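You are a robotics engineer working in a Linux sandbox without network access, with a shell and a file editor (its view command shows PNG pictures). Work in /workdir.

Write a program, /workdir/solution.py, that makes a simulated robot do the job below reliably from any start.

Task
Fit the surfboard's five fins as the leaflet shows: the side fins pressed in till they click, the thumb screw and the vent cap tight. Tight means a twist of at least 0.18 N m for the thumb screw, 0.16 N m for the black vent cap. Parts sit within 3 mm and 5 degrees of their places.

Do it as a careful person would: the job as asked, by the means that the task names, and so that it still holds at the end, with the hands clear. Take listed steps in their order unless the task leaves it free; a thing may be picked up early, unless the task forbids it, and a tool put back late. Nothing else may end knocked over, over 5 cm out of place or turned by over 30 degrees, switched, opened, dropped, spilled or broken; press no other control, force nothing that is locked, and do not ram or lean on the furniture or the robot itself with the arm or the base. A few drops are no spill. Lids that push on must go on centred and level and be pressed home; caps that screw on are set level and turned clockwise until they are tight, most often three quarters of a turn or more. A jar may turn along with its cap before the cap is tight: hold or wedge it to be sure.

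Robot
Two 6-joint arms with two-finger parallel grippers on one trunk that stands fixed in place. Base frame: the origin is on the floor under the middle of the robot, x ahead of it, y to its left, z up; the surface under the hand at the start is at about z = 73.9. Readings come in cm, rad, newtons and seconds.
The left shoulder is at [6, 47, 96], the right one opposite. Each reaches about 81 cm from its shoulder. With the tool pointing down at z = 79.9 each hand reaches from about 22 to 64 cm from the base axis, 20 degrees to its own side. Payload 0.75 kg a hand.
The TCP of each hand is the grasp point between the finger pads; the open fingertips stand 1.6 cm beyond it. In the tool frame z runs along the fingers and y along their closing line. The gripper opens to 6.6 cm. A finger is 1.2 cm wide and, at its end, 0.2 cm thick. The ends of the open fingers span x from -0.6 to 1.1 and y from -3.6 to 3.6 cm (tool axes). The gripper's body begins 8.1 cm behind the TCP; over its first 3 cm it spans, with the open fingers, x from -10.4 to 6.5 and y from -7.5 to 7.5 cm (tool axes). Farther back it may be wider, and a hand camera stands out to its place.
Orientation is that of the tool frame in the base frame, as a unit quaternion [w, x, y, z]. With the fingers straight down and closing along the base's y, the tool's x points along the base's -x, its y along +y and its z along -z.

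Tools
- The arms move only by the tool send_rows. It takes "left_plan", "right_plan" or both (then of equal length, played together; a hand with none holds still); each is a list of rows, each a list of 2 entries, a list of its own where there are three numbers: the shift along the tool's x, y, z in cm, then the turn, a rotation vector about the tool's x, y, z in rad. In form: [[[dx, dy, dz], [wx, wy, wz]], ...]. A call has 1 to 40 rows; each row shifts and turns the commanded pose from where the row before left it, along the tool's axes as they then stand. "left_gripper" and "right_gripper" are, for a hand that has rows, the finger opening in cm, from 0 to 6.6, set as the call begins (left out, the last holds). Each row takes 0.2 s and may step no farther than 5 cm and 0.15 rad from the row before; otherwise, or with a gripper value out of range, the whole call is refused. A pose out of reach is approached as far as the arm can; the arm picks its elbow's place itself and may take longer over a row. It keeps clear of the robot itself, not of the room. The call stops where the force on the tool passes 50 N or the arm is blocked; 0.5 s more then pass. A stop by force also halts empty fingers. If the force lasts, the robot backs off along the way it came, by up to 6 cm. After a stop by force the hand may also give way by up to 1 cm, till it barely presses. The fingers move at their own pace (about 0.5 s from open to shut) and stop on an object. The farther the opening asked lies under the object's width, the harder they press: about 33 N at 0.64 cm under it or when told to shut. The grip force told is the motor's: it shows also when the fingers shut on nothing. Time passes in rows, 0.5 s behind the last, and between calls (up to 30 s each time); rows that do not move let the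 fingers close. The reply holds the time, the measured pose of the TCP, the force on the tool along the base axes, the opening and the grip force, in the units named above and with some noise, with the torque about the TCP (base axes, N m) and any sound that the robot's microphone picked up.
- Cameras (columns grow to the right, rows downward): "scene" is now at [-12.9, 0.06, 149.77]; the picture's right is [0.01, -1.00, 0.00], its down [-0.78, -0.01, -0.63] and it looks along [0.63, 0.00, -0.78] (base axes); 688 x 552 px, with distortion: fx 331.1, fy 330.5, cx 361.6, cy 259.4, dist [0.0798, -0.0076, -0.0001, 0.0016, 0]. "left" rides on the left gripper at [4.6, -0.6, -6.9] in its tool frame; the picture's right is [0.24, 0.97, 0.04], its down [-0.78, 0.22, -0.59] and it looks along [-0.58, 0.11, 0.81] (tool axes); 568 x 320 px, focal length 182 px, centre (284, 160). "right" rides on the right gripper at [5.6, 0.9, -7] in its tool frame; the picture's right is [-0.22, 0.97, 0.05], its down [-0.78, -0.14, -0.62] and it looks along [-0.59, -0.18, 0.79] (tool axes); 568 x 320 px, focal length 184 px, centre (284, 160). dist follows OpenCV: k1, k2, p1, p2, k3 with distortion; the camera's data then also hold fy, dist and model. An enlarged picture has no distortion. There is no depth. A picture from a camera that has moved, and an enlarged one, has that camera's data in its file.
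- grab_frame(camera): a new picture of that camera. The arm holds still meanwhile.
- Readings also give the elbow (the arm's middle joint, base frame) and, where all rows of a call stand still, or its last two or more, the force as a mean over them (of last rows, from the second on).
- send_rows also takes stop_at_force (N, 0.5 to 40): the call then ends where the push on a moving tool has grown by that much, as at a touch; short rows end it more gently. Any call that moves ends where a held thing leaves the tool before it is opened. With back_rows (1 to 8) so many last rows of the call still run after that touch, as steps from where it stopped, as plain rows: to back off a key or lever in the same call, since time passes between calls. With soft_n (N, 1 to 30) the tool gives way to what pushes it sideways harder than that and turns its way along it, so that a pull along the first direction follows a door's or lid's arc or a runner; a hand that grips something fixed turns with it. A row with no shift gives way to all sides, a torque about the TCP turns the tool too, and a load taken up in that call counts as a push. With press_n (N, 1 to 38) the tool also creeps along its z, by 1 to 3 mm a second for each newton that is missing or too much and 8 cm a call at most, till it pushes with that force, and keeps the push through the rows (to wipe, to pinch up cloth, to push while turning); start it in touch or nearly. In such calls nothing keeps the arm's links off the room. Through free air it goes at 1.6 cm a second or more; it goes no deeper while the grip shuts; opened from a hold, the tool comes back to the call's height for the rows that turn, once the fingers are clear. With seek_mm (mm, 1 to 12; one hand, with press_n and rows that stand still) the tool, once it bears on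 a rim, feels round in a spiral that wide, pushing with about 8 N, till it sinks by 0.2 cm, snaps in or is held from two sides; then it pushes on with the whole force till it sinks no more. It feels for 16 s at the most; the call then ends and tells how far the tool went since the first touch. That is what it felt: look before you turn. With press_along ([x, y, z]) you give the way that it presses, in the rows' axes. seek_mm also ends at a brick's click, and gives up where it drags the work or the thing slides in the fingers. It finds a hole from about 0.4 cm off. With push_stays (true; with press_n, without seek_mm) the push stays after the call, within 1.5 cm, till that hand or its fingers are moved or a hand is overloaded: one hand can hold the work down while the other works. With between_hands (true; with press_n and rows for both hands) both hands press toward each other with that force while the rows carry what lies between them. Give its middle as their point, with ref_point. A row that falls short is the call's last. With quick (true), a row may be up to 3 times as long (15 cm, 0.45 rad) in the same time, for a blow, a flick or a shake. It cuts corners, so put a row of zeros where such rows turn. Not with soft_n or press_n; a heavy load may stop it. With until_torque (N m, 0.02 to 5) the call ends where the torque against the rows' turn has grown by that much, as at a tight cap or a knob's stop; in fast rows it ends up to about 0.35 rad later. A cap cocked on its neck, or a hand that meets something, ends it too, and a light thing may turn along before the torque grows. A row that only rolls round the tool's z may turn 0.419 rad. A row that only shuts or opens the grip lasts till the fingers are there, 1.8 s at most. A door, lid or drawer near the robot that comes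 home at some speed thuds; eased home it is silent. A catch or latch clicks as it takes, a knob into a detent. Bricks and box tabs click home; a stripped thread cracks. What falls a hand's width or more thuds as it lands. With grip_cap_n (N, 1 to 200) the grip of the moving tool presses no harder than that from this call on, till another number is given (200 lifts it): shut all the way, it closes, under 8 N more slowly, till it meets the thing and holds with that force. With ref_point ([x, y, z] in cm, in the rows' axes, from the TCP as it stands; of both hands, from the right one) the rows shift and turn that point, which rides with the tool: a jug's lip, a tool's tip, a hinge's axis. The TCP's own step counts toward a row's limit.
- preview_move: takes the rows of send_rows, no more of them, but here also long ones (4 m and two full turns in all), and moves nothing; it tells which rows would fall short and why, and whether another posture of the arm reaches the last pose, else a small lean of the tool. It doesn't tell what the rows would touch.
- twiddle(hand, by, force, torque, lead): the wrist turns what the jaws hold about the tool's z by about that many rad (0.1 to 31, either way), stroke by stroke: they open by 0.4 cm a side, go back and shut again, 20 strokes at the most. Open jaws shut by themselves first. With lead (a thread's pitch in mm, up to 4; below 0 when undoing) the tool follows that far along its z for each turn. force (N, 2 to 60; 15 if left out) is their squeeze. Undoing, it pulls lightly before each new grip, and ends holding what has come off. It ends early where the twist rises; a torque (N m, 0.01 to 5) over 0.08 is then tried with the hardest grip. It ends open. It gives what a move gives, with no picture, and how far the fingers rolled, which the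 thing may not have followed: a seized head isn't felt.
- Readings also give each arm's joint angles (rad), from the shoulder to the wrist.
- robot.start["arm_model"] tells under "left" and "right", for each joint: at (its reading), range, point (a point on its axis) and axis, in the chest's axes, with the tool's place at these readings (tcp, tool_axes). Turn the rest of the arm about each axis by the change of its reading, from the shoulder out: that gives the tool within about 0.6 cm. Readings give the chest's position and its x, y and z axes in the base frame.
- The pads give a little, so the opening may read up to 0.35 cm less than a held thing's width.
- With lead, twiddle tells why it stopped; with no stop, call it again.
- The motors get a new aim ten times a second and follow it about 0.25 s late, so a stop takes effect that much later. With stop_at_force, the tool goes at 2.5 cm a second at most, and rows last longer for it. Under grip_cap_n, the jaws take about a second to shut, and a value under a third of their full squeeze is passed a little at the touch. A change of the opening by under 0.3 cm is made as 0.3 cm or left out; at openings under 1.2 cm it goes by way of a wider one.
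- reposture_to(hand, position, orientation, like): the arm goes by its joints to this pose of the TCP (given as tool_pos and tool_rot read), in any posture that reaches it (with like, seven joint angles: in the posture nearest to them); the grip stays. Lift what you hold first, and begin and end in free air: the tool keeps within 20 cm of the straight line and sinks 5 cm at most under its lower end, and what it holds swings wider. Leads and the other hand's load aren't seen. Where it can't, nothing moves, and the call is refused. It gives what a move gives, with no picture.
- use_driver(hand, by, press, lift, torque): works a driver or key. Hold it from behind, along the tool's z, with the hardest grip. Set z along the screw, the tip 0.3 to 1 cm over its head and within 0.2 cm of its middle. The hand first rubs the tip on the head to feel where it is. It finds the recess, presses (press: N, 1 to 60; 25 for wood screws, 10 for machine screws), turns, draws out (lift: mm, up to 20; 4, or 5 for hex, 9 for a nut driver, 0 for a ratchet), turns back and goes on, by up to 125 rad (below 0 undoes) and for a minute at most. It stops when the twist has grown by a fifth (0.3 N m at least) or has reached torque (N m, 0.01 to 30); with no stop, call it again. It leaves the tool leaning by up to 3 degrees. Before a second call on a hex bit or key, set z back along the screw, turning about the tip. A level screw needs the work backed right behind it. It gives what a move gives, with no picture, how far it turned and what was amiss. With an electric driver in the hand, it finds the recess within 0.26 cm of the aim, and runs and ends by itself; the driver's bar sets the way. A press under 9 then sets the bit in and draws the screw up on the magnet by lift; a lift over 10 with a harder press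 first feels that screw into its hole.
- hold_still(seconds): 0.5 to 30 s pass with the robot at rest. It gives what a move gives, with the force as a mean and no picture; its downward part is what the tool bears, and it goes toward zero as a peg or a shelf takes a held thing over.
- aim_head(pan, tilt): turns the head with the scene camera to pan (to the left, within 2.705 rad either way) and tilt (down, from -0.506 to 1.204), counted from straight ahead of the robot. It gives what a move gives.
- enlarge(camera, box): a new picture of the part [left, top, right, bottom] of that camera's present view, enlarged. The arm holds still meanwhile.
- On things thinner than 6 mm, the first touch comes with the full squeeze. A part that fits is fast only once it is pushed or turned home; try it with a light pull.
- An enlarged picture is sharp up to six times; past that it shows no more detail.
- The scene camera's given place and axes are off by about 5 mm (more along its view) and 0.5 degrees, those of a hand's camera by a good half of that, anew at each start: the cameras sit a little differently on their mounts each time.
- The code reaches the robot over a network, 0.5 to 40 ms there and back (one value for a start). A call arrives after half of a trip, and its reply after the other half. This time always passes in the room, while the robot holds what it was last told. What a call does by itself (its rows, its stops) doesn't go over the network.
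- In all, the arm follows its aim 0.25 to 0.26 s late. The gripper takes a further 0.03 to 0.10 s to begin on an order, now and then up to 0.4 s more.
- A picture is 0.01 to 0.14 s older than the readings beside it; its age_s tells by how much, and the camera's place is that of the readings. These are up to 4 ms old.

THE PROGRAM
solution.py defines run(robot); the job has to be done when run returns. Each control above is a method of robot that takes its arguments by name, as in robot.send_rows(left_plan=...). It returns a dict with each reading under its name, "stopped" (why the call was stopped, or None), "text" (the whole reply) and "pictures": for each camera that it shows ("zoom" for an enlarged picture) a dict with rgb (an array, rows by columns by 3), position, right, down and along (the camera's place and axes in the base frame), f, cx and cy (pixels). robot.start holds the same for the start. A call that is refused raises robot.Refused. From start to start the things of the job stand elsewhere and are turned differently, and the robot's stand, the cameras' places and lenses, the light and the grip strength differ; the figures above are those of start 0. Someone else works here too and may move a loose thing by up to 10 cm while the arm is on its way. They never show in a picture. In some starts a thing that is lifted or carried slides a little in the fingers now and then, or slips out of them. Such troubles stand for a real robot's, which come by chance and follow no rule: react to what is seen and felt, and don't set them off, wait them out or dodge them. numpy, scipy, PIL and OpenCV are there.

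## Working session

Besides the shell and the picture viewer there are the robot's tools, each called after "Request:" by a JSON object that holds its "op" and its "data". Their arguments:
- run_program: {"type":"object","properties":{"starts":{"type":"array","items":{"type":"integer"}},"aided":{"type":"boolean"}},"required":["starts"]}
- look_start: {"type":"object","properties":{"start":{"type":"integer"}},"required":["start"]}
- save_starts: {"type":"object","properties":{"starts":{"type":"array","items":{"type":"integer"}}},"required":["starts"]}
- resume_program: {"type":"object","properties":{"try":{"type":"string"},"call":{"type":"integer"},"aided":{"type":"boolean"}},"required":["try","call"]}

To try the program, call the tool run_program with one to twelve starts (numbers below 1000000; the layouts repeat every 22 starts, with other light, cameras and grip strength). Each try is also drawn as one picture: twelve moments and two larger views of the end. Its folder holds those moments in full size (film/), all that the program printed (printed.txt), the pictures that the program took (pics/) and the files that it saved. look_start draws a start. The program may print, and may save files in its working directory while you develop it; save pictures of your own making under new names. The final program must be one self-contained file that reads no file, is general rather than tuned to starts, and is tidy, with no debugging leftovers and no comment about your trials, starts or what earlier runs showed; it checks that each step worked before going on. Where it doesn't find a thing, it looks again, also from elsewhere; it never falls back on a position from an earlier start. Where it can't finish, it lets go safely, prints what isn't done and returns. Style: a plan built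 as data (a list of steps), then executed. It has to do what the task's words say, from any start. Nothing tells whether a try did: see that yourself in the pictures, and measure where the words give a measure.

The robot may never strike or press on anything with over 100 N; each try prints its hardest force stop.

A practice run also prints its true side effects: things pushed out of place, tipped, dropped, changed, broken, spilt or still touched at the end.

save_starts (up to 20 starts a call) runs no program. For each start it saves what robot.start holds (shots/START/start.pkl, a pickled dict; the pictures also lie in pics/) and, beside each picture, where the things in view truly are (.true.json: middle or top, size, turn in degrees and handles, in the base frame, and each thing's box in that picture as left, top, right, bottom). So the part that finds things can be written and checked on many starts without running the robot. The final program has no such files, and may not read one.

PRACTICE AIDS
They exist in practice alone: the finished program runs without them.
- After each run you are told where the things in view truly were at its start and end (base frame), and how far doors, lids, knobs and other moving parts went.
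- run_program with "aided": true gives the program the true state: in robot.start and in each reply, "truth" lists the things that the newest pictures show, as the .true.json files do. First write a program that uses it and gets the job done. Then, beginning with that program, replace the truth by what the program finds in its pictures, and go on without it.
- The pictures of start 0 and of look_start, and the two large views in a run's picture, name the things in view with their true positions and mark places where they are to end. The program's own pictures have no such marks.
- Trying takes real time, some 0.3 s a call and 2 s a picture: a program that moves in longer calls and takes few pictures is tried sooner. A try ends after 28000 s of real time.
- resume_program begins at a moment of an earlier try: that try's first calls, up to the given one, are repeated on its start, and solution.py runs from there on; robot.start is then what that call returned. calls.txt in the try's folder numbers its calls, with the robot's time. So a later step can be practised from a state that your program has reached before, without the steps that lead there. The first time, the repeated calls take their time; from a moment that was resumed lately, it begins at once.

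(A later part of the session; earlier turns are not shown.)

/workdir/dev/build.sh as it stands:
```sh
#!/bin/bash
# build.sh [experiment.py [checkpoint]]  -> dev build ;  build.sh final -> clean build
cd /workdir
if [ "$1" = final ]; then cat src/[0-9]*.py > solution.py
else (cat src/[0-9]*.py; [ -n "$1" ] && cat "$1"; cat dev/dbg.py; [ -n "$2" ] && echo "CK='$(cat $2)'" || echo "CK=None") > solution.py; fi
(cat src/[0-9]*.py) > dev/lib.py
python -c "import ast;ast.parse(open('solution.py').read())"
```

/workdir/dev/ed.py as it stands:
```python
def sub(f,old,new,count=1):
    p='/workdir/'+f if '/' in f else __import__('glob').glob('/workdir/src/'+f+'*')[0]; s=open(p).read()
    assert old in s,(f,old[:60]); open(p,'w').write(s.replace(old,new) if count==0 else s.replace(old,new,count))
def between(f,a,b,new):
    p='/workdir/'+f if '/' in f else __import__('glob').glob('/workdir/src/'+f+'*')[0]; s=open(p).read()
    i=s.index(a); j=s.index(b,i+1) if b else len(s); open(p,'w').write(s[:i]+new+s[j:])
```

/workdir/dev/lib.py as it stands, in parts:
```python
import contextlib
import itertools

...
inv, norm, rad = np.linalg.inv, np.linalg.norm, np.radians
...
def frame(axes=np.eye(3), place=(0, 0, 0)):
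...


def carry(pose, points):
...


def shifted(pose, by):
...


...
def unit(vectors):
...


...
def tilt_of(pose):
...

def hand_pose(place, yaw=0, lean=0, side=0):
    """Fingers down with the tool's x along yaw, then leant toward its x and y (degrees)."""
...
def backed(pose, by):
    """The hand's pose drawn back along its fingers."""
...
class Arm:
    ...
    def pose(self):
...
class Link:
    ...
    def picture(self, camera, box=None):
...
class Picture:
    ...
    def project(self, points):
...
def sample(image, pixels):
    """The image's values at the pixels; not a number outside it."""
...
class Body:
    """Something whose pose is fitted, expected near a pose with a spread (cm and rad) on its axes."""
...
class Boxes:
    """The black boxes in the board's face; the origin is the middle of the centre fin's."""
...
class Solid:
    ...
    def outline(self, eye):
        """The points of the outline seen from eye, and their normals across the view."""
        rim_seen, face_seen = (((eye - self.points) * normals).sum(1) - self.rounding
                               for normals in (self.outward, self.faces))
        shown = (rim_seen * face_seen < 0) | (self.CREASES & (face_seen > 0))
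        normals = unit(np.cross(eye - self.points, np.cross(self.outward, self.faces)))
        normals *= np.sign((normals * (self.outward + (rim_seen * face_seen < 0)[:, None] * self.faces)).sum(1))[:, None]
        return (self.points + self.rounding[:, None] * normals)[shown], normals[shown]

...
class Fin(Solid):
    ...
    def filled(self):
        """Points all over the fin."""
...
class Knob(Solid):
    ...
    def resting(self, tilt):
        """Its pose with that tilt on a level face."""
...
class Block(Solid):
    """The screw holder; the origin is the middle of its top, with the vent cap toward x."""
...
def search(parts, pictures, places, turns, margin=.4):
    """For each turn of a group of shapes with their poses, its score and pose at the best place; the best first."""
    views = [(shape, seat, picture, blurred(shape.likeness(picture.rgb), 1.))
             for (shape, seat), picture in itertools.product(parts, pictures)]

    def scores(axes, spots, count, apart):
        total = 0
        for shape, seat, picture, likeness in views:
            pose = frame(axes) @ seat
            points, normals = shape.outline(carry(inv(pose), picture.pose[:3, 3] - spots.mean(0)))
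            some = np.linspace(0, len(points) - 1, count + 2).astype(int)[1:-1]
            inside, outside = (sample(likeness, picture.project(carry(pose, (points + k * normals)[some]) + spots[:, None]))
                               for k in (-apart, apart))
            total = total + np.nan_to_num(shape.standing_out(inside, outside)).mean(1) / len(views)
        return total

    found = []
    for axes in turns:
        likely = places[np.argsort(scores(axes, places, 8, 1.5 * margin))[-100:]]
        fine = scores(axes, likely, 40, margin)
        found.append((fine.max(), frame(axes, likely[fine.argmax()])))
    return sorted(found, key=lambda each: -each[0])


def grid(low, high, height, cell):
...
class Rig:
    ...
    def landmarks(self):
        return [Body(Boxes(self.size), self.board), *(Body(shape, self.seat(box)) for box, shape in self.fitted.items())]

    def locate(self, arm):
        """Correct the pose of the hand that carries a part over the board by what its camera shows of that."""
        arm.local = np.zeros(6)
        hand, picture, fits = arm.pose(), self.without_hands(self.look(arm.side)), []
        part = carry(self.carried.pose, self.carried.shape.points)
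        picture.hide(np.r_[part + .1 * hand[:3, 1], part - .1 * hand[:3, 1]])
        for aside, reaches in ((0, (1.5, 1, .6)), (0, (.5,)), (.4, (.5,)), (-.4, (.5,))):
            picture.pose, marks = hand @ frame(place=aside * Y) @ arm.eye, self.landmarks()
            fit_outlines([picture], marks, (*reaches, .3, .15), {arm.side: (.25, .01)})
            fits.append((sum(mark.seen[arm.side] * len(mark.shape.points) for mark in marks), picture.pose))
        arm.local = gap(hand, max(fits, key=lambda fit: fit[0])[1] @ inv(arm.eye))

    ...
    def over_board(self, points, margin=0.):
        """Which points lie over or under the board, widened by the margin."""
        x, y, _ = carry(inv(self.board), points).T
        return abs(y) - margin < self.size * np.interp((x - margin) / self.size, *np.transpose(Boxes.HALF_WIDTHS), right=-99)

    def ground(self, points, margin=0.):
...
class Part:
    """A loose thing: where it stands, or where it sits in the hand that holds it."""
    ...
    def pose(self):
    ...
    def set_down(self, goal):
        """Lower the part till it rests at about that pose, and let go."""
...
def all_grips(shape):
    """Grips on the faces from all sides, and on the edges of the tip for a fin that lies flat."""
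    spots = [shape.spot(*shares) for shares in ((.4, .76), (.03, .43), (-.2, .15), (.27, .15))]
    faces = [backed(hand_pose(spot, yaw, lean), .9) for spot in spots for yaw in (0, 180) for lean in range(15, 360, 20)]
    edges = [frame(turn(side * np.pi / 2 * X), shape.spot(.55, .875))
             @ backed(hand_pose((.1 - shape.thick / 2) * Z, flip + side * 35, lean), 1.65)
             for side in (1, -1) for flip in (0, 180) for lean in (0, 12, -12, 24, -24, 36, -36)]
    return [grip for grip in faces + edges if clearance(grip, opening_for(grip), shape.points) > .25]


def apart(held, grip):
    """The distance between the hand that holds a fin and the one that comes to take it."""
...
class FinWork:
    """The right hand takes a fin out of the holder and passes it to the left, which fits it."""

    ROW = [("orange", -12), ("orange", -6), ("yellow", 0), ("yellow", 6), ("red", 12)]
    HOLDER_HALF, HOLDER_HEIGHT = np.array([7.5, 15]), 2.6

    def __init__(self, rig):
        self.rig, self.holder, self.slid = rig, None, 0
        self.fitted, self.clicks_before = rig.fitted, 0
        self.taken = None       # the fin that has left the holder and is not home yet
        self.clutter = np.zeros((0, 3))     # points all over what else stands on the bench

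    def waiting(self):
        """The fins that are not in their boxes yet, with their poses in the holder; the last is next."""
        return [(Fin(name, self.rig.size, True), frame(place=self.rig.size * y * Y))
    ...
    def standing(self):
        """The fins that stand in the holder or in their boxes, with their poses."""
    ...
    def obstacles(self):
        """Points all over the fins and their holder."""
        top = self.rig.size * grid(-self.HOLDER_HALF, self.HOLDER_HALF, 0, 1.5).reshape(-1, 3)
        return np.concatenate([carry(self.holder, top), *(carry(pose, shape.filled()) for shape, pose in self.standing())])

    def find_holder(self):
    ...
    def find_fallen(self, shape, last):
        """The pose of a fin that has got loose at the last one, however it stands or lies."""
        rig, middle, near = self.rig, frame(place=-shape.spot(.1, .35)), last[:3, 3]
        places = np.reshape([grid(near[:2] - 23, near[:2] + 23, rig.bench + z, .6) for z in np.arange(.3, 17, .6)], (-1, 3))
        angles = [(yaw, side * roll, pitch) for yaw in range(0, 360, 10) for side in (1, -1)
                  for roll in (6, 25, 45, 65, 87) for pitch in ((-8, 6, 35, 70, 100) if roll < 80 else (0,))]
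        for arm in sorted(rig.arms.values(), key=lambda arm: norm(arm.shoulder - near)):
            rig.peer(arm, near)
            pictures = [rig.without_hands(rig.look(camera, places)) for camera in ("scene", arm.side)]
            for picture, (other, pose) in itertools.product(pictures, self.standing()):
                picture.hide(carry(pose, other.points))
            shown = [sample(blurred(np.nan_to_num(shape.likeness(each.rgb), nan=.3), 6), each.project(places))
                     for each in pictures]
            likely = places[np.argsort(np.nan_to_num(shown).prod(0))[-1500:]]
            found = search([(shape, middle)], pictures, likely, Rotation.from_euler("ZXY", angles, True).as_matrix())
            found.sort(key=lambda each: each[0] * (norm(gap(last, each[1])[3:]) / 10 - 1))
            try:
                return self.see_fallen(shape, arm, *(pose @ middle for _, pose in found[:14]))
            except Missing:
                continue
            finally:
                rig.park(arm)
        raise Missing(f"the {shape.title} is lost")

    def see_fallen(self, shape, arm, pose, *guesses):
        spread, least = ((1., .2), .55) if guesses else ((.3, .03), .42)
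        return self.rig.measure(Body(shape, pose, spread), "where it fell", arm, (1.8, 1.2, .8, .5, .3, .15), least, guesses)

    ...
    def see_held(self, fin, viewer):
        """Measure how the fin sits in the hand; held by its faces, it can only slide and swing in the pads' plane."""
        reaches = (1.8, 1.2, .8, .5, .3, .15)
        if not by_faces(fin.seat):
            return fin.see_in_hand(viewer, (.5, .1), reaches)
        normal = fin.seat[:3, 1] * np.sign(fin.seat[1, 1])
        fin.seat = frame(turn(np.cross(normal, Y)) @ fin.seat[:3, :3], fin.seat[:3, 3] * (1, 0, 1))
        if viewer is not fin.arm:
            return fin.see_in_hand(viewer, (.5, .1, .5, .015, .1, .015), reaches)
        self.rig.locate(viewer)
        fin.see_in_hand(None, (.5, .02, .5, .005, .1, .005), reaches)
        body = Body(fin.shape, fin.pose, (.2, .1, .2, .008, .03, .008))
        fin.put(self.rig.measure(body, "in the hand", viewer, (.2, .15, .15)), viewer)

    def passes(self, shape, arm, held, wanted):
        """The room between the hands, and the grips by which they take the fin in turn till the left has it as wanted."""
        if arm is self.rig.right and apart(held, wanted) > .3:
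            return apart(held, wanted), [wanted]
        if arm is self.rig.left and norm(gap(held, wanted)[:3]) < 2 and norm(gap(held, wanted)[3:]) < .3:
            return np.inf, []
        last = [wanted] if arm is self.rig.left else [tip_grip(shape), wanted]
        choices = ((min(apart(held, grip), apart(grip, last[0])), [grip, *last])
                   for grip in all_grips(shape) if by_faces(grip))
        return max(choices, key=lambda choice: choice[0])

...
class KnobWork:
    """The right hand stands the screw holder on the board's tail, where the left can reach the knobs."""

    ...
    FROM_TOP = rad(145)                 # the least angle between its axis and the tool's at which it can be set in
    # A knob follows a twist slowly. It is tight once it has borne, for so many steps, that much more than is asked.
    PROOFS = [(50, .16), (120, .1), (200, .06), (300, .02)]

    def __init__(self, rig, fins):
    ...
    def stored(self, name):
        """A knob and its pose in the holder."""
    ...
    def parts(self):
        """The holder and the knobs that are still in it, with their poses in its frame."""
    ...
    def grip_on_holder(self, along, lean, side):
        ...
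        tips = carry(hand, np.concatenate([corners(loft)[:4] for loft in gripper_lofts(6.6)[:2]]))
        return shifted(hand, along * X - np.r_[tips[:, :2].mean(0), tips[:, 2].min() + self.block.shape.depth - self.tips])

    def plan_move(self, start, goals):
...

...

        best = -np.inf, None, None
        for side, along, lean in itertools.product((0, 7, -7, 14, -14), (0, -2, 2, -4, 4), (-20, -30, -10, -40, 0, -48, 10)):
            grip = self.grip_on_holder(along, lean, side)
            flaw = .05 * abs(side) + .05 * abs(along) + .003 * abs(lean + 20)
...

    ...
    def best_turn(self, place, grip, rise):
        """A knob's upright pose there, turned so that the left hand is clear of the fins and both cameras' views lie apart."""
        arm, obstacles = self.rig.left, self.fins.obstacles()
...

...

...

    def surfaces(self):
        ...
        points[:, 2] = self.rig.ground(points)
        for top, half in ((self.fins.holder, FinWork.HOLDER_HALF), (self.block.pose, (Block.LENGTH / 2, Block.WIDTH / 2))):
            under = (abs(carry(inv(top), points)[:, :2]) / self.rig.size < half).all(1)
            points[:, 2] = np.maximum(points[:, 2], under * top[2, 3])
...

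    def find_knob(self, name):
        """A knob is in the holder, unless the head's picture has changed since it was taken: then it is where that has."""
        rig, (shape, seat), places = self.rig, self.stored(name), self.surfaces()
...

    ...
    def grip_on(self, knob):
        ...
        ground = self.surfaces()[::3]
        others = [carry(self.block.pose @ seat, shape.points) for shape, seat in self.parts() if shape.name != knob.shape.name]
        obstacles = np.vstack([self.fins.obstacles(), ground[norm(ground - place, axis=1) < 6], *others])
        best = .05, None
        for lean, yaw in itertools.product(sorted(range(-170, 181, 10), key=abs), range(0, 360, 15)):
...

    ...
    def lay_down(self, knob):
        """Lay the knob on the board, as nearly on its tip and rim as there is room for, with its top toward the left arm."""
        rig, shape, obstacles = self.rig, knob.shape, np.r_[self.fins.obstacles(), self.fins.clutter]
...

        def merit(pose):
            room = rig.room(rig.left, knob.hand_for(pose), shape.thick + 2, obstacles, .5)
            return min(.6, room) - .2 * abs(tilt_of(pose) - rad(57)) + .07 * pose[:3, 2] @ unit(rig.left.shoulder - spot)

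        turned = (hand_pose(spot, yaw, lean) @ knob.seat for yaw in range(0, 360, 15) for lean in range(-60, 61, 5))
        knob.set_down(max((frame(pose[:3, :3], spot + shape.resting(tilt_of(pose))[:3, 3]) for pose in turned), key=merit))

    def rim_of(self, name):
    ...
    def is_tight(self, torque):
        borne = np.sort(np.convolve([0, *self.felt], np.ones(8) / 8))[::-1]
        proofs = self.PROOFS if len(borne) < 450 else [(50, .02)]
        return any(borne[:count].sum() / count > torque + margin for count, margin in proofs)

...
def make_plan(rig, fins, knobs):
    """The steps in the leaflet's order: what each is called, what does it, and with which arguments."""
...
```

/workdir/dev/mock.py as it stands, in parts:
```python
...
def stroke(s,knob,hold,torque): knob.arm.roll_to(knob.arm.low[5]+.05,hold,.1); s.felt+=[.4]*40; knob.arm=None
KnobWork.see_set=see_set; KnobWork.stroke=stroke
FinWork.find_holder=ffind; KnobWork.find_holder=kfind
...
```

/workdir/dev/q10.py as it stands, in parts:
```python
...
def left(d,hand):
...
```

```bash
cd /workdir/dev && python - <<'EOF'
from ed import *
sub('10','import contextlib\n','''"""Fit the surfboard's five fins, its thumb screw and its vent cap.

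The arms' readings are first calibrated against the fin boxes of the strapped-down board. Every
loose thing is then found, and checked while it is handled, by fitting its outline to pictures.
The steps are listed in make_plan. Lengths are in cm, and poses are 4 by 4 matrices.
"""

import contextlib
''')
sub('37','''        normals *= np.sign((normals * (self.outward + (rim_seen * face_seen < 0)[:, None] * self.faces)).sum(1))[:, None]
''','''        away = self.outward + (rim_seen * face_seen < 0)[:, None] * self.faces
        normals *= np.sign((normals * away).sum(1))[:, None]
''')
sub('37','For each turn of a group of shapes with their poses, its score and pose at the best place; the best first.','For each turn of a group of posed shapes, its score and pose at the best place; the best first.')
sub('40','''Correct the pose of the hand that carries a part over the board by what its camera shows of that.''','''Correct the pose of the hand that carries a part by what its camera shows of the board.''')
sub('40','''        return abs(y) - margin < self.size * np.interp((x - margin) / self.size, *np.transpose(Boxes.HALF_WIDTHS), right=-99)
''','''        half_widths = self.size * np.interp((x - margin) / self.size, *np.transpose(Boxes.HALF_WIDTHS), right=-99)
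        return abs(y) - margin < half_widths
''')
sub('40','''        return [Body(Boxes(self.size), self.board), *(Body(shape, self.seat(box)) for box, shape in self.fitted.items())]
''','''        fins = [Body(shape, self.seat(box)) for box, shape in self.fitted.items()]
        return [Body(Boxes(self.size), self.board), *fins]
''')
sub('50','''    faces = [backed(hand_pose(spot, yaw, lean), .9) for spot in spots for yaw in (0, 180) for lean in range(15, 360, 20)]
''','''    faces = [backed(hand_pose(spot, yaw, lean), .9)
             for spot in spots for yaw in (0, 180) for lean in range(15, 360, 20)]
''')
sub('50','''        return np.concatenate([carry(self.holder, top), *(carry(pose, shape.filled()) for shape, pose in self.standing())])
''','''        return np.vstack([carry(self.holder, top), *(carry(pose, shape.filled()) for shape, pose in self.standing())])
''')
sub('50','''        places = np.reshape([grid(near[:2] - 23, near[:2] + 23, rig.bench + z, .6) for z in np.arange(.3, 17, .6)], (-1, 3))
''','''        levels = rig.bench + np.arange(.3, 17, .6)
        places = np.reshape([grid(near[:2] - 23, near[:2] + 23, level, .6) for level in levels], (-1, 3))
''')
sub('50','''"where it fell", arm, (1.8, 1.2, .8, .5, .3, .15), least, guesses)''','''"where it fell", arm, self.REACHES, least, guesses)''')
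sub('50','''np.array([7.5, 15]), 2.6
''','''np.array([7.5, 15]), 2.6
    REACHES = (1.8, 1.2, .8, .5, .3, .15)   # how far off a loose fin's edges are sought, pass by pass
''')
sub('50','''        reaches = (1.8, 1.2, .8, .5, .3, .15)
''','')
sub('50','), reaches)','), self.REACHES)',0)
sub('50','''The room between the hands, and the grips by which they take the fin in turn till the left has it as wanted.''','''The room between the hands, and their grips as they pass the fin till the left has it as wanted.''')
sub('60','''        return shifted(hand, along * X - np.r_[tips[:, :2].mean(0), tips[:, 2].min() + self.block.shape.depth - self.tips])
''','''        lowest = np.r_[tips[:, :2].mean(0), tips[:, 2].min()]
        return shifted(hand, (along, 0, self.tips - self.block.shape.depth) - lowest)
''')
sub('60','''        best = -np.inf, None, None
        for side, along, lean in itertools.product((0, 7, -7, 14, -14), (0, -2, 2, -4, 4), (-20, -30, -10, -40, 0, -48, 10)):
''','''        best, leans = (-np.inf, None, None), (-20, -30, -10, -40, 0, -48, 10)
        for side, along, lean in itertools.product((0, 7, -7, 14, -14), (0, -2, 2, -4, 4), leans):
''')
sub('60','''A knob's upright pose there, turned so that the left hand is clear of the fins and both cameras' views lie apart.''','''A knob's upright pose there at which the left hand clears the fins and both cameras' views lie apart.''')
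sub('60','''        for top, half in ((self.fins.holder, FinWork.HOLDER_HALF), (self.block.pose, (Block.LENGTH / 2, Block.WIDTH / 2))):
''','''        holders = (self.fins.holder, FinWork.HOLDER_HALF), (self.block.pose, (Block.LENGTH / 2, Block.WIDTH / 2))
        for top, half in holders:
''')
sub('60','''A knob is in the holder, unless the head's picture has changed since it was taken: then it is where that has.''','''A knob is in the holder or, after a slip, where the head's picture has changed since it was taken.''')
sub('60','''        others = [carry(self.block.pose @ seat, shape.points) for shape, seat in self.parts() if shape.name != knob.shape.name]
''','''        others = [carry(self.block.pose @ seat, shape.points)
                  for shape, seat in self.parts() if shape.name != knob.shape.name]
''')
sub('60','''Lay the knob on the board, as nearly on its tip and rim as there is room for, with its top toward the left arm.''','''Lay the knob on the board, as nearly on its tip and rim as there is room for, its top toward the arm.''')
sub('60','''            return min(.6, room) - .2 * abs(tilt_of(pose) - rad(57)) + .07 * pose[:3, 2] @ unit(rig.left.shoulder - spot)
''','''            toward = pose[:3, 2] @ unit(rig.left.shoulder - spot)
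            return min(.6, room) - .2 * abs(tilt_of(pose) - rad(57)) + .07 * toward
''')
sub('60','''        knob.set_down(max((frame(pose[:3, :3], spot + shape.resting(tilt_of(pose))[:3, 3]) for pose in turned), key=merit))
''','''        poses = (frame(pose[:3, :3], spot + shape.resting(tilt_of(pose))[:3, 3]) for pose in turned)
        knob.set_down(max(poses, key=merit))
''')
sub('60','''    # A knob follows a twist slowly. It is tight once it has borne, for so many steps, that much more than is asked.
    PROOFS = [(50, .16), (120, .1), (200, .06), (300, .02)]
''','''    # A knob follows a twist slowly. It is tight once, of so many steps, so many have borne that much more than is asked.
    PROOFS = [(0, 50, .16), (0, 120, .1), (0, 200, .06), (0, 300, .02), (450, 50, .02)]
''')
sub('60','''        proofs = self.PROOFS if len(borne) < 450 else [(50, .02)]
        return any(borne[:count].sum() / count > torque + margin for count, margin in proofs)''','''        return any(len(self.felt) > steps and borne[:count].sum() / count > torque + margin
                   for steps, count, margin in self.PROOFS)''')
EOF
cd ..; awk 'length>120{print FILENAME": "FNR": "length}' src/*.py; dev/build.sh dev/e5.py; cd dev; python - <<'EOF'
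import re
s=open('mock.py').read()
if 'find_knob' not in s:
    s=s.replace("KnobWork.see_set=see_set;","KnobWork.find_knob=lambda s,n: Part(s.rig,s.stored(n)[0],s.block.pose@s.stored(n)[1]); KnobWork.see_set=see_set;")
    open('mock.py','w').write(s)
EOF
time python mock.py 0 3 7 12 | cut -c1-330
```

```text
src/37_shapes.py: 206: 124
src/60_knobs.py: 9: 121
0 ok 334 x-3 l48 s0>[ 7 -7] x-3 l48 s0>[ 36 -19] l hand centre centre:1867<tighten   0.3; l hand board centre:1867<tighten   0.6; l hand centre grip:359<clasp   0.2; l hand centre tighten:1880   0.2; l hand centre grip:359<tighten   0.3; l hand centre tighten:1887   0.9; l hand centre tighten:1876   0.9
3 ok 328 x-3 l40 s0>[ 6 -9] x-3 l40 s0>[ 40 -15] l hand centre centre:1867<tighten   0.2; l hand centre grip:359<clasp   0.2; l hand centre tighten:1880   0.2; l hand centre grip:359<tighten   0.3; l hand centre tighten:1887   1.0; l hand centre tighten:1876   1.0; l hand board centre:1867<tighten   0.6
7 ok 330 x-1 l40 s0>[ 8 -8] x-1 l40 s0>[39  0] l hand centre centre:1867<tighten   0.3; l hand centre grip:359<clasp   0.2; l hand centre tighten:1880   0.2; l hand centre grip:359<tighten   0.2; l hand centre tighten:1887   1.0; l hand centre tighten:1876   1.0; l hand board centre:1867<tighten   0.6
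12 ok 343 x1 l-10 s0>[46 -1] x-3 l40 s-7>[ 9 -7] x-3 l40 s-7>[46 -1] l hand centre centre:1867<tighten   0.2; l hand board centre:1867<tighten   0.6; l hand centre grip:359<clasp   0.2; l hand centre tighten:1880   0.2; l hand centre grip:359<tighten   0.3; l hand centre tighten:1887   0.9; l hand centre tighten:1876   0.9
real	0m38.466s
user	0m38.350s
sys	0m0.152s
```

```bash
cd /workdir/dev && python - <<'EOF'
from ed import *
sub('37','''            inside, outside = (sample(likeness, picture.project(carry(pose, (points + k * normals)[some]) + spots[:, None]))
                               for k in (-apart, apart))
''','''            sides = (carry(pose, (points + k * normals)[some]) + spots[:, None] for k in (-apart, apart))
            inside, outside = (sample(likeness, picture.project(side)) for side in sides)
''')
sub('60','so many have borne that much more than is asked.','so many have borne that much more than asked.')
EOF
cd ..; awk 'length>120{print FILENAME": "FNR": "length}' src/*.py; dev/build.sh dev/e5.py; cat dev/sm.sh
```

```text
#!/bin/bash
# per-step call counts
for d in /workdir/runs/$1_start*; do echo -n "${d##*start}: "; grep -E '^(STEP|TROUBLE)' $d/out.txt | awk '{n=substr($2,2); if(NR>1) printf "%d ", n-p; if($1=="TROUBLE") printf "T "; p=n}'; echo; done
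```

Request:
{"op": "run_program", "data": {"starts": [154,133,134,135,136,137,138,139,140,141,142,143]}}

```text
start 154: the program ran to its end; ended at 1424 s after 955 calls; force stops 0; side effects: none; picture: runs/054_start154/film.png
truly, at the start (base frame, cm): red centre fin middle [54.3, 4.2, 81.8], turned -90.0 degrees; orange fin middle [31.4, 2.2, 80.9], turned -90.0 degrees; orange fin middle [37.0, 2.2, 80.9], turned -90.0 degrees; yellow fin middle [42.6, 2.5, 79.6], turned -90.0 degrees; yellow fin middle [48.2, 2.5, 79.6], turned -90.0 degrees; thumb screw middle [29.5, -14.4, 76.4], turned -139.0 degrees; black vent cap middle [34.9, -12.8, 76.4], turned 54.0 degrees; screw holder middle [32.2, -13.6, 75.0], turned -73.0 degrees; fin holder middle [42.6, 3.4, 75.1], turned -90.0 degrees
truly, at the end (base frame, cm): red centre fin middle [48.5, 24.4, 87.8], turned -87.0 degrees; orange fin middle [33.7, 38.1, 86.9], turned -87.0 degrees; orange fin middle [61.8, 39.5, 86.9], turned -87.0 degrees; yellow fin middle [37.9, 26.4, 85.7], turned -87.0 degrees; yellow fin middle [58.8, 27.5, 85.7], turned -88.0 degrees; thumb screw middle [48.1, 33.0, 82.9], turned -148.0 degrees; black vent cap middle [47.4, 45.6, 82.6], turned -70.0 degrees; screw holder middle [32.3, -13.6, 75.0], turned -73.0 degrees
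DONE

start 133: the program ran to its end; ended at 1511 s after 1021 calls; force stops 0; side effects: none; picture: runs/054_start133/film.png
truly, at the start (base frame, cm): red centre fin middle [54.8, -4.9, 81.4], turned -89.0 degrees; orange fin middle [31.9, -7.3, 80.4], turned -89.0 degrees; orange fin middle [37.5, -7.2, 80.4], turned -89.0 degrees; yellow fin middle [43.1, -6.8, 79.2], turned -89.0 degrees; yellow fin middle [48.8, -6.7, 79.2], turned -89.0 degrees; thumb screw middle [48.5, -23.2, 75.9], turned -1.0 degrees; black vent cap middle [53.1, -20.0, 75.9], turned 69.0 degrees; fin holder middle [43.1, -5.9, 74.7], turned -89.0 degrees; screw holder middle [50.8, -21.6, 74.6], turned -55.0 degrees
truly, at the end (base frame, cm): red centre fin middle [49.1, 21.1, 87.4], turned -88.0 degrees; orange fin middle [34.4, 34.9, 86.5], turned -88.0 degrees; orange fin middle [62.5, 36.1, 86.5], turned -88.0 degrees; yellow fin middle [38.5, 23.2, 85.2], turned -88.0 degrees; yellow fin middle [59.5, 24.0, 85.2], turned -88.0 degrees; thumb screw middle [48.7, 29.7, 82.5], turned 40.0 degrees; black vent cap middle [48.2, 42.4, 82.1], turned 33.0 degrees; screw holder middle [50.9, -21.5, 74.6], turned -55.0 degrees
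DONE

start 134: the program ran to its end; ended at 1643 s after 1076 calls; force stops 0; side effects: none; picture: runs/054_start134/film.png
truly, at the start (base frame, cm): red centre fin middle [60.5, -6.5, 82.2], turned -86.0 degrees; orange fin middle [37.5, -10.0, 81.2], turned -86.0 degrees; orange fin middle [43.2, -9.6, 81.2], turned -86.0 degrees; yellow fin middle [48.8, -9.0, 80.0], turned -87.0 degrees; yellow fin middle [54.5, -8.6, 80.0], turned -86.0 degrees; thumb screw middle [37.4, -24.2, 76.7], turned -58.0 degrees; black vent cap middle [42.7, -26.5, 76.7], turned -78.0 degrees; screw holder middle [40.1, -25.4, 75.4], turned -113.0 degrees; fin holder middle [48.7, -8.0, 75.5], turned -86.0 degrees
truly, at the end (base frame, cm): red centre fin middle [49.4, 19.7, 88.3], turned -89.0 degrees; orange fin middle [34.9, 33.9, 87.3], turned -89.0 degrees; orange fin middle [63.3, 34.5, 87.3], turned -89.0 degrees; yellow fin middle [38.8, 21.9, 86.1], turned -89.0 degrees; yellow fin middle [59.9, 22.5, 86.1], turned -89.0 degrees; thumb screw middle [49.2, 28.3, 83.3], turned -74.0 degrees; black vent cap middle [48.9, 41.1, 83.0], turned 34.0 degrees; screw holder middle [40.1, -25.4, 75.4], turned -113.0 degrees
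put the screw holder back: something has slipped out of the right hand
DONE

start 135: the program ran to its end; ended at 1504 s after 994 calls; force stops 0; side effects: none; picture: runs/054_start135/film.png
truly, at the start (base frame, cm): red centre fin middle [59.4, -8.5, 82.2], turned -94.0 degrees; orange fin middle [34.5, -8.8, 81.2], turned -94.0 degrees; orange fin middle [40.6, -9.2, 81.2], turned -94.0 degrees; yellow fin middle [46.6, -9.4, 79.8], turned -94.0 degrees; yellow fin middle [52.7, -9.8, 79.8], turned -94.0 degrees; thumb screw middle [32.6, -23.1, 76.3], turned -63.0 degrees; black vent cap middle [38.5, -24.4, 76.3], turned -124.0 degrees; screw holder middle [35.6, -23.7, 74.9], turned -102.0 degrees; fin holder middle [46.7, -8.4, 75.0], turned -94.0 degrees
truly, at the end (base frame, cm): red centre fin middle [52.7, 16.2, 88.7], turned -93.0 degrees; orange fin middle [38.3, 32.4, 87.7], turned -93.0 degrees; orange fin middle [68.6, 30.9, 87.7], turned -93.0 degrees; yellow fin middle [41.5, 19.4, 86.3], turned -93.0 degrees; yellow fin middle [64.1, 18.3, 86.3], turned -93.0 degrees; thumb screw middle [53.1, 25.4, 83.4], turned -180.0 degrees; black vent cap middle [53.8, 39.0, 83.0], turned 133.0 degrees; screw holder middle [35.8, -23.8, 74.9], turned -102.0 degrees
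DONE

start 136: the program ran to its end; ended at 1520 s after 998 calls; force stops 0; side effects: none; picture: runs/054_start136/film.png
truly, at the start (base frame, cm): red centre fin middle [59.9, -1.1, 81.7], turned -70.0 degrees; orange fin middle [37.1, -11.6, 80.7], turned -70.0 degrees; orange fin middle [42.9, -9.5, 80.7], turned -70.0 degrees; yellow fin middle [48.5, -7.2, 79.3], turned -70.0 degrees; yellow fin middle [54.3, -5.1, 79.3], turned -70.0 degrees; thumb screw middle [42.1, -28.6, 75.7], turned -75.0 degrees; black vent cap middle [48.1, -29.6, 75.7], turned 87.0 degrees; screw holder middle [45.1, -29.1, 74.3], turned -100.0 degrees; fin holder middle [48.2, -6.2, 74.4], turned -70.0 degrees; leaflet middle [82.3, -17.4, 86.6], turned -91.0 degrees
truly, at the end (base frame, cm): red centre fin middle [50.6, 16.1, 88.2], turned -92.0 degrees; orange fin middle [36.0, 32.4, 87.2], turned -92.0 degrees; orange fin middle [66.5, 31.2, 87.2], turned -92.0 degrees; yellow fin middle [39.3, 19.3, 85.9], turned -92.0 degrees; yellow fin middle [62.1, 18.4, 85.9], turned -92.0 degrees; thumb screw middle [51.0, 25.5, 82.9], turned 29.0 degrees; black vent cap middle [51.5, 39.2, 82.5], turned 82.0 degrees; screw holder middle [45.5, -28.9, 74.3], turned -99.0 degrees
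DONE

start 137: the program ran to its end; ended at 1562 s after 1033 calls; force stops 0; side effects: none; picture: runs/054_start137/film.png
truly, at the start (base frame, cm): red centre fin middle [61.9, -7.4, 81.6], turned -106.0 degrees; orange fin middle [38.6, -2.8, 80.6], turned -107.0 degrees; orange fin middle [44.2, -4.5, 80.6], turned -106.0 degrees; yellow fin middle [49.8, -5.8, 79.3], turned -106.0 degrees; yellow fin middle [55.4, -7.4, 79.3], turned -106.0 degrees; thumb screw middle [36.1, -23.2, 75.9], turned 149.0 degrees; black vent cap middle [41.5, -25.2, 75.9], turned -148.0 degrees; fin holder middle [50.1, -4.8, 74.7], turned -106.0 degrees; screw holder middle [38.8, -24.2, 74.6], turned -110.0 degrees
truly, at the end (base frame, cm): red centre fin middle [49.8, 20.5, 87.7], turned -86.0 degrees; orange fin middle [34.2, 34.1, 86.8], turned -85.0 degrees; orange fin middle [63.0, 36.4, 86.8], turned -85.0 degrees; yellow fin middle [38.8, 22.2, 85.5], turned -85.0 degrees; yellow fin middle [60.3, 23.9, 85.5], turned -85.0 degrees; thumb screw middle [49.1, 29.3, 82.7], turned 24.0 degrees; black vent cap middle [48.0, 42.3, 82.3], turned -175.0 degrees; screw holder middle [38.9, -24.2, 74.6], turned -110.0 degrees
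DONE

start 138: the program ran to its end; ended at 1901 s after 1247 calls; force stops 0; side effects: none; picture: runs/054_start138/film.png
truly, at the start (base frame, cm): red centre fin middle [61.5, -5.2, 83.9], turned -88.0 degrees; orange fin middle [35.7, -8.4, 82.8], turned -88.0 degrees; orange fin middle [42.1, -8.2, 82.8], turned -88.0 degrees; yellow fin middle [48.4, -7.6, 81.4], turned -88.0 degrees; yellow fin middle [54.7, -7.4, 81.4], turned -88.0 degrees; thumb screw middle [54.7, -26.0, 77.7], turned -73.0 degrees; black vent cap middle [60.6, -28.3, 77.7], turned -154.0 degrees; fin holder middle [48.4, -6.6, 76.4], turned -88.0 degrees; screw holder middle [57.6, -27.1, 76.2], turned -111.0 degrees
truly, at the end (base frame, cm): red centre fin middle [51.5, 17.6, 90.7], turned -88.0 degrees; orange fin middle [35.2, 33.3, 89.6], turned -88.0 degrees; orange fin middle [66.9, 34.2, 89.6], turned -88.0 degrees; yellow fin middle [39.6, 20.0, 88.2], turned -88.0 degrees; yellow fin middle [63.2, 20.7, 88.2], turned -88.0 degrees; thumb screw middle [51.2, 27.3, 85.1], turned -85.0 degrees; black vent cap middle [50.8, 41.5, 84.7], turned -169.0 degrees
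set the thumb screw in: something has slipped out of the left hand
DONE

start 139: the program ran to its end; ended at 1534 s after 970 calls; force stops 0; side effects: none; picture: runs/054_start139/film.png
truly, at the start (base frame, cm): red centre fin middle [60.4, -10.7, 82.7], turned -106.0 degrees; orange fin middle [36.2, -6.1, 81.6], turned -106.0 degrees; orange fin middle [42.0, -7.7, 81.6], turned -106.0 degrees; yellow fin middle [47.8, -9.0, 80.3], turned -106.0 degrees; yellow fin middle [53.6, -10.7, 80.3], turned -106.0 degrees; thumb screw middle [47.2, -23.7, 76.8], turned 169.0 degrees; black vent cap middle [53.1, -24.8, 76.8], turned 167.0 degrees; fin holder middle [48.1, -8.1, 75.5], turned -106.0 degrees; screw holder middle [50.2, -24.3, 75.4], turned -101.0 degrees
truly, at the end (base frame, cm): red centre fin middle [51.3, 16.0, 89.1], turned -90.0 degrees; orange fin middle [36.2, 31.3, 88.1], turned -90.0 degrees; orange fin middle [66.2, 31.5, 88.1], turned -90.0 degrees; yellow fin middle [40.1, 18.6, 86.7], turned -90.0 degrees; yellow fin middle [62.5, 18.8, 86.7], turned -90.0 degrees; thumb screw middle [51.2, 25.2, 83.8], turned -144.0 degrees; black vent cap middle [51.1, 38.7, 83.4], turned 141.0 degrees; screw holder middle [50.3, -24.2, 75.4], turned -101.0 degrees
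DONE

start 140: the program ran to its end; ended at 1947 s after 1302 calls; force stops 0; side effects: none; picture: runs/054_start140/film.png
truly, at the start (base frame, cm): red centre fin middle [58.3, -10.2, 82.6], turned -103.0 degrees; orange fin middle [33.2, -6.8, 81.5], turned -103.0 degrees; orange fin middle [39.2, -8.2, 81.5], turned -103.0 degrees; yellow fin middle [45.3, -9.2, 80.1], turned -103.0 degrees; yellow fin middle [51.3, -10.6, 80.1], turned -103.0 degrees; thumb screw middle [39.7, -25.3, 76.5], turned -10.0 degrees; black vent cap middle [45.2, -28.3, 76.5], turned -110.0 degrees; fin holder middle [45.5, -8.2, 75.2], turned -103.0 degrees; screw holder middle [42.5, -26.8, 75.1], turned -119.0 degrees
truly, at the end (base frame, cm): red centre fin middle [50.9, 18.6, 89.2], turned -94.0 degrees; orange fin middle [36.6, 35.4, 88.1], turned -94.0 degrees; orange fin middle [67.5, 33.1, 88.1], turned -94.0 degrees; yellow fin middle [39.6, 22.1, 86.7], turned -94.0 degrees; yellow fin middle [62.6, 20.4, 86.7], turned -94.0 degrees; thumb screw middle [51.6, 27.9, 83.7], turned -68.0 degrees; black vent cap middle [52.6, 41.8, 83.4], turned -2.0 degrees; screw holder middle [42.6, -26.7, 75.1], turned -118.0 degrees
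set the thumb screw in: something has slipped out of the left hand
DONE

start 141: the program ran to its end; ended at 1653 s after 1110 calls; force stops 0; side effects: none; picture: runs/054_start141/film.png
truly, at the start (base frame, cm): red centre fin middle [55.2, -2.9, 82.1], turned -111.0 degrees; orange fin middle [31.8, 3.9, 81.1], turned -111.0 degrees; orange fin middle [37.4, 1.7, 81.1], turned -111.0 degrees; yellow fin middle [43.0, -0.1, 79.8], turned -111.0 degrees; yellow fin middle [48.5, -2.2, 79.8], turned -111.0 degrees; thumb screw middle [51.8, -26.5, 76.4], turned 115.0 degrees; black vent cap middle [56.6, -23.0, 76.4], turned 94.0 degrees; fin holder middle [43.4, 0.8, 75.1], turned -111.0 degrees; screw holder middle [54.2, -24.7, 75.0], turned -53.0 degrees
truly, at the end (base frame, cm): red centre fin middle [48.3, 21.6, 88.5], turned -84.0 degrees; orange fin middle [31.9, 35.0, 87.5], turned -84.0 degrees; orange fin middle [61.4, 38.3, 87.5], turned -84.0 degrees; yellow fin middle [37.0, 23.0, 86.2], turned -84.0 degrees; yellow fin middle [59.0, 25.4, 86.2], turned -83.0 degrees; thumb screw middle [47.3, 30.6, 83.3], turned 68.0 degrees; black vent cap middle [45.8, 43.8, 82.9], turned -85.0 degrees; screw holder middle [54.6, -24.6, 75.0], turned -53.0 degrees
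DONE

start 142: the program ran to its end; ended at 1722 s after 1133 calls; force stops 0; side effects: none; picture: runs/054_start142/film.png
truly, at the start (base frame, cm): red centre fin middle [60.9, -4.4, 82.4], turned -86.0 degrees; orange fin middle [35.7, -8.2, 81.3], turned -86.0 degrees; orange fin middle [41.9, -7.8, 81.3], turned -86.0 degrees; yellow fin middle [48.1, -7.1, 79.9], turned -86.0 degrees; yellow fin middle [54.3, -6.7, 79.9], turned -86.0 degrees; thumb screw middle [45.0, -27.1, 76.3], turned 153.0 degrees; black vent cap middle [50.5, -30.0, 76.3], turned 155.0 degrees; screw holder middle [47.8, -28.5, 74.9], turned -119.0 degrees; fin holder middle [48.0, -6.0, 75.0], turned -86.0 degrees
truly, at the end (base frame, cm): red centre fin middle [52.4, 18.2, 89.0], turned -89.0 degrees; orange fin middle [36.6, 33.9, 88.0], turned -89.0 degrees; orange fin middle [67.7, 34.4, 88.0], turned -89.0 degrees; yellow fin middle [40.7, 20.8, 86.6], turned -89.0 degrees; yellow fin middle [64.0, 21.2, 86.6], turned -89.0 degrees; thumb screw middle [52.2, 27.7, 83.6], turned 159.0 degrees; black vent cap middle [52.1, 41.7, 83.2], turned 33.0 degrees; screw holder middle [47.9, -28.4, 74.9], turned -119.0 degrees
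DONE

start 143: the program ran to its end; ended at 2424 s after 1656 calls; force stops 0; side effects: none; picture: runs/054_start143/film.png
truly, at the start (base frame, cm): red centre fin middle [57.5, -1.8, 81.7], turned -84.0 degrees; orange fin middle [34.1, -6.3, 80.7], turned -84.0 degrees; orange fin middle [39.9, -5.7, 80.7], turned -84.0 degrees; yellow fin middle [45.6, -4.8, 79.4], turned -82.0 degrees; yellow fin middle [51.4, -4.2, 79.4], turned -84.0 degrees; thumb screw middle [50.2, -23.9, 76.0], turned 44.0 degrees; black vent cap middle [56.0, -23.6, 76.0], turned 67.0 degrees; fin holder middle [45.5, -3.9, 74.7], turned -84.0 degrees; screw holder middle [53.1, -23.8, 74.6], turned -86.0 degrees
truly, at the end (base frame, cm): red centre fin middle [53.2, 18.2, 87.9], turned -91.0 degrees; orange fin middle [38.9, 33.4, 86.9], turned -91.0 degrees; orange fin middle [68.0, 32.8, 86.9], turned -91.0 degrees; yellow fin middle [42.3, 21.0, 85.6], turned -91.0 degrees; yellow fin middle [64.1, 20.6, 85.6], turned -91.0 degrees; thumb screw middle [53.3, 27.1, 82.8], turned -148.0 degrees; black vent cap middle [53.6, 40.2, 82.4], turned 127.0 degrees
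set the far front fin in: the orange fin does not go into its box
set the far front fin in: the orange fin does not go into its box
set the far front fin in: the orange fin does not go into its box
DONE
```

```bash
cd /workdir && cp -r src src_054 && ls && cat runs/054_start143/out.txt | tail -80 | cut -c1-220
```

```text
dev
pics
runs
shots
solution.py
src
src_019
src_020
src_033
src_037
src_039
src_042
src_049
src_051
src_052
src_053
src_054
start0
survey
#1416 f 5.00 [ 0.11 0.05 -0.43][-0.2 -0.5 -0. ] F [-5 0 7]
sink orange False 0.43
held #1418 orange slid [ 0.17 0.04 -0.25][ 0.2 -1.5 0.5] local None 41 [0.6] [0.6]
TROUBLE #1422 the orange fin does not go into its box ['insert', 'g', 'set_in']
held #1433 orange slid [ 0.06 -0.01 0.02][-0.1 0.8 -0.4] local [ 0.14 -0.06 0. ] 1 [0.86 0.46] [0.86 0.46]
held #1441 orange slid [0.18 0.33 0.02][ 2.5 0.2 -1.2] local [ 0.07 -0.13 -0.11] 1 [0.66 0.81] [0.66 0.81]
take #1446 orange right [-8.84 -0.16 -1.87][ 0.4 44.7 0.4] 0.55
held #1455 orange slid [ 0.27 -0.03 0.01][ 0.2 -0.8 0.5] local [-0.06 -0. 0.03] 1 [0.76 0.86] [0.76 0.86]
held #1462 orange slid [ 0.04 -0.06 0. ][0.1 0. 0.4] local [-0.06 0.08 -0.06] 41 [0.7 0.7] [0.7 0.7]
take #1464 orange left [-3.1 0.06 4.51][ 0.3 -35.1 179.4] 0.55
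held #1473 orange slid [-0.18 -0.03 -0.04][-0.2 0.4 -0.4] local None 1 [0.88] [0.88]
held #1479 orange slid [-0.04 -0.04 0.04][-0.3 0. -0.4] local None 1 [0.87] [0.87]
#1493 f 0 [0.09 0.05 0.29][ 0.1 -0.4 0.2] F [4 0 1]
#1494 f 0 [-0. 0.03 0. ][ 0.1 -0. 0. ] F [-10 0 0]
#1495 f 0 [-0.01 -0.03 -0.34][-0. 0. -0.1] F [-7 -1 0]
#1496 f 0 [ 0. -0.04 -0.36][-0. -0.1 -0.2] F [ 9 0 -1]
#1497 f 2.50 [ 0.02 -0.04 -0.54][-0.1 -0.3 -0.3] F [10 0 1]
sink orange True 0.54
#1498 f 0 [ 0.06 -0.03 -0.56][-0. -0.1 -0.1] F [1 0 6]
sink orange False 0.56
held #1500 orange slid [ 0.21 0.02 -0.25][ 0.2 -1.9 0.2] local None 41 [0.54] [0.58]
held #1512 orange slid [-0.23 0.03 0.31][ 0.2 -0.7 0.3] local None 41 [0.61] [0.63]
#1527 f 0 [-0.07 -0.08 1.7 ][-0. -0. -0.2] F [ 8 0 -2]
#1528 f 2.50 [-0.22 0.11 0.94][ 0.1 0.7 -0.1] F [3 1 1]
#1529 f 2.50 [-0.26 0.01 0.35][-0.1 0.7 -0. ] F [12 1 -1]
#1530 f 2.50 [-0.07 0.06 0.17][-0.1 0.2 0.1] F [-3 1 5]
#1531 f 2.50 [-0.06 0.05 0.18][-0.2 0.1 0. ] F [-5 1 5]
#1532 f 5.00 [-0.03 0.03 0.15][-0.5 0. -0.1] F [-6 1 9]
sink orange False -0.15
#1533 f 0 [-0.12 -0.03 0.34][-0.2 0.6 -0. ] F [-9 0 -1]
#1537 f 0 [-0.03 0.03] [-0.12 0.01 0.16][-0.2 0.2 -0.1] F [-5 1 2]
#1538 f 0 [-0.03 0.03] [-0.02 0.02 0.14][-0.2 -0.1 0. ] F [12 -1 0]
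#1539 f 2.50 [-0.03 0.03] [-0.04 -0.08 -0.45][-0.1 0.1 -0.4] F [-4 0 2]
sink orange True 0.45
#1540 f 0 [ 0.08 -0.06 -0.39][-0.1 -0.2 -0.1] F [-2 0 -2]
#1541 f 2.50 [ 0.11 -0.05 -0.44][-0.1 -0.5 -0.1] F [11 -1 1]
#1542 f 5.00 [ 0.12 -0.06 -0.44][-0.3 -0.4 -0.2] F [-1 0 7]
sink orange False 0.44
held #1544 orange slid [-0.05 0.02 -0.04][ 0.1 -1.2 0.2] local None 41 [0.64] [0.65]
in far front tilt 11.00
#1547 f 5 [ 0.07 0.05 -0.51][ 0.1 0.1 -0.1] F [4 0 0]
STEP #1553 press the far front fin till it clicks
final far front [0.14 0.01 0.09][2.3 0.2 0.1] False
top 0 [ 0.01 -0.04 0.43] [9.7, -2.0, 0.5]
top 0 [ 0.02 -0.03 0.4 ] [-5.4, 2.1, 4.4]
top 1 [ 0.04 -0.05 0.39] [-9.1, 2.1, 5.4]
top 2 [ 0.08 -0.04 0.37] [2.0, -0.4, 11.0]
top 5 [ 0.02 -0.01 0.34] [-5.0, 1.5, 11.4]
#1570 send_rows ['heard: snap']
top 10 [ 0.05 -0.01 0.22] [-7.5, 1.5, 16.9]
final far front [0.04 0. 0.04][0.8 0.1 0.3] True
STEP #1575 set the near front fin in
take #1589 orange right [-4.22 -0.21 8.99][179.4 54.7 179.4] 0.52
drawn 0.00
held #1598 orange slid [ 0.09 -0.18 0.05][ 0.3 -0.4 0.1] local [ 0.04 -0.01 -0.02] 1 [0.83 0.75] [0.83 0.75]
held #1606 orange slid [ 0. -0.15 0.02][ 0.1 -0.1 0.2] local [ 0.08 0.03 -0.06] 1 [0.73 0.63] [0.73 0.63]
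take #1609 orange left [-2.94 -0. 4.49][ 0.1 -35.1 179.9] 0.55
held #1617 orange slid [-0.01 -0. -0.03][ 0.2 -0.2 -0.3] local None 1 [0.84] [0.84]
held #1626 orange slid [ 0.06 -0.01 -0.06][ 0.1 0. -0.4] local None 1 [0.84] [0.84]
#1634 f 0 [0.07 0.03 0.03][ 0. -0. 0.4] F [0 0 1]
#1635 f 0 [ 0.03 -0.03 -0.23][-0. -0.2 0.1] F [-1 0 1]
#1636 f 0 [-0. 0.02 -0.48][0.1 0. 0.1] F [0 0 1]
sink orange True 0.48
#1637 f 0 [-0.01 0.01 -0.63][0.1 0.2 0.2] F [ 0 -1 1]
#1638 f 0 [ 0.04 -0. -0.77][0.1 0.3 0.3] F [0 1 2]
#1639 f 0 [ 0.01 -0.02 -0.9 ][0.1 0.2 0.2] F [2 0 2]
#1640 f 0 [ 0.01 -0.03 -1.07][0.1 0.3 0.2] F [ 0 -1 1]
#1641 f 0 [ 0.04 -0.04 -1.17][0.1 0.3 0.3] F [-1 0 3]
#1642 f 0 [ 0.04 -0.05 -1.19][-0. 0.2 0.2] F [0 0 6]
sink orange False 1.19
held #1644 orange slid [ 0.06 -0.01 0.06][ 0.1 -0.5 -0.2] local None 41 [0.61] [0.62]
in near front tilt 0.00
#1647 f 5 [ 0.08 -0.02 -1.19][-0.1 -0.2 0.1] F [-1 2 10]
#1648 f 10 [ 0.07 -0.08 -1.22][-0.3 -0.1 0.3] F [ 0 1 16]
#1649 send_rows ['heard: snap']
#1649 f 15 [ 0.02 -0.05 -1.32][-0.3 0.1 0.3] F [ 0 1 18]
STEP #1653 press the near front fin till it clicks
final near front [0.02 0. 0.05][0.2 0.1 0.5] True
DONE
cpu 88.42
```

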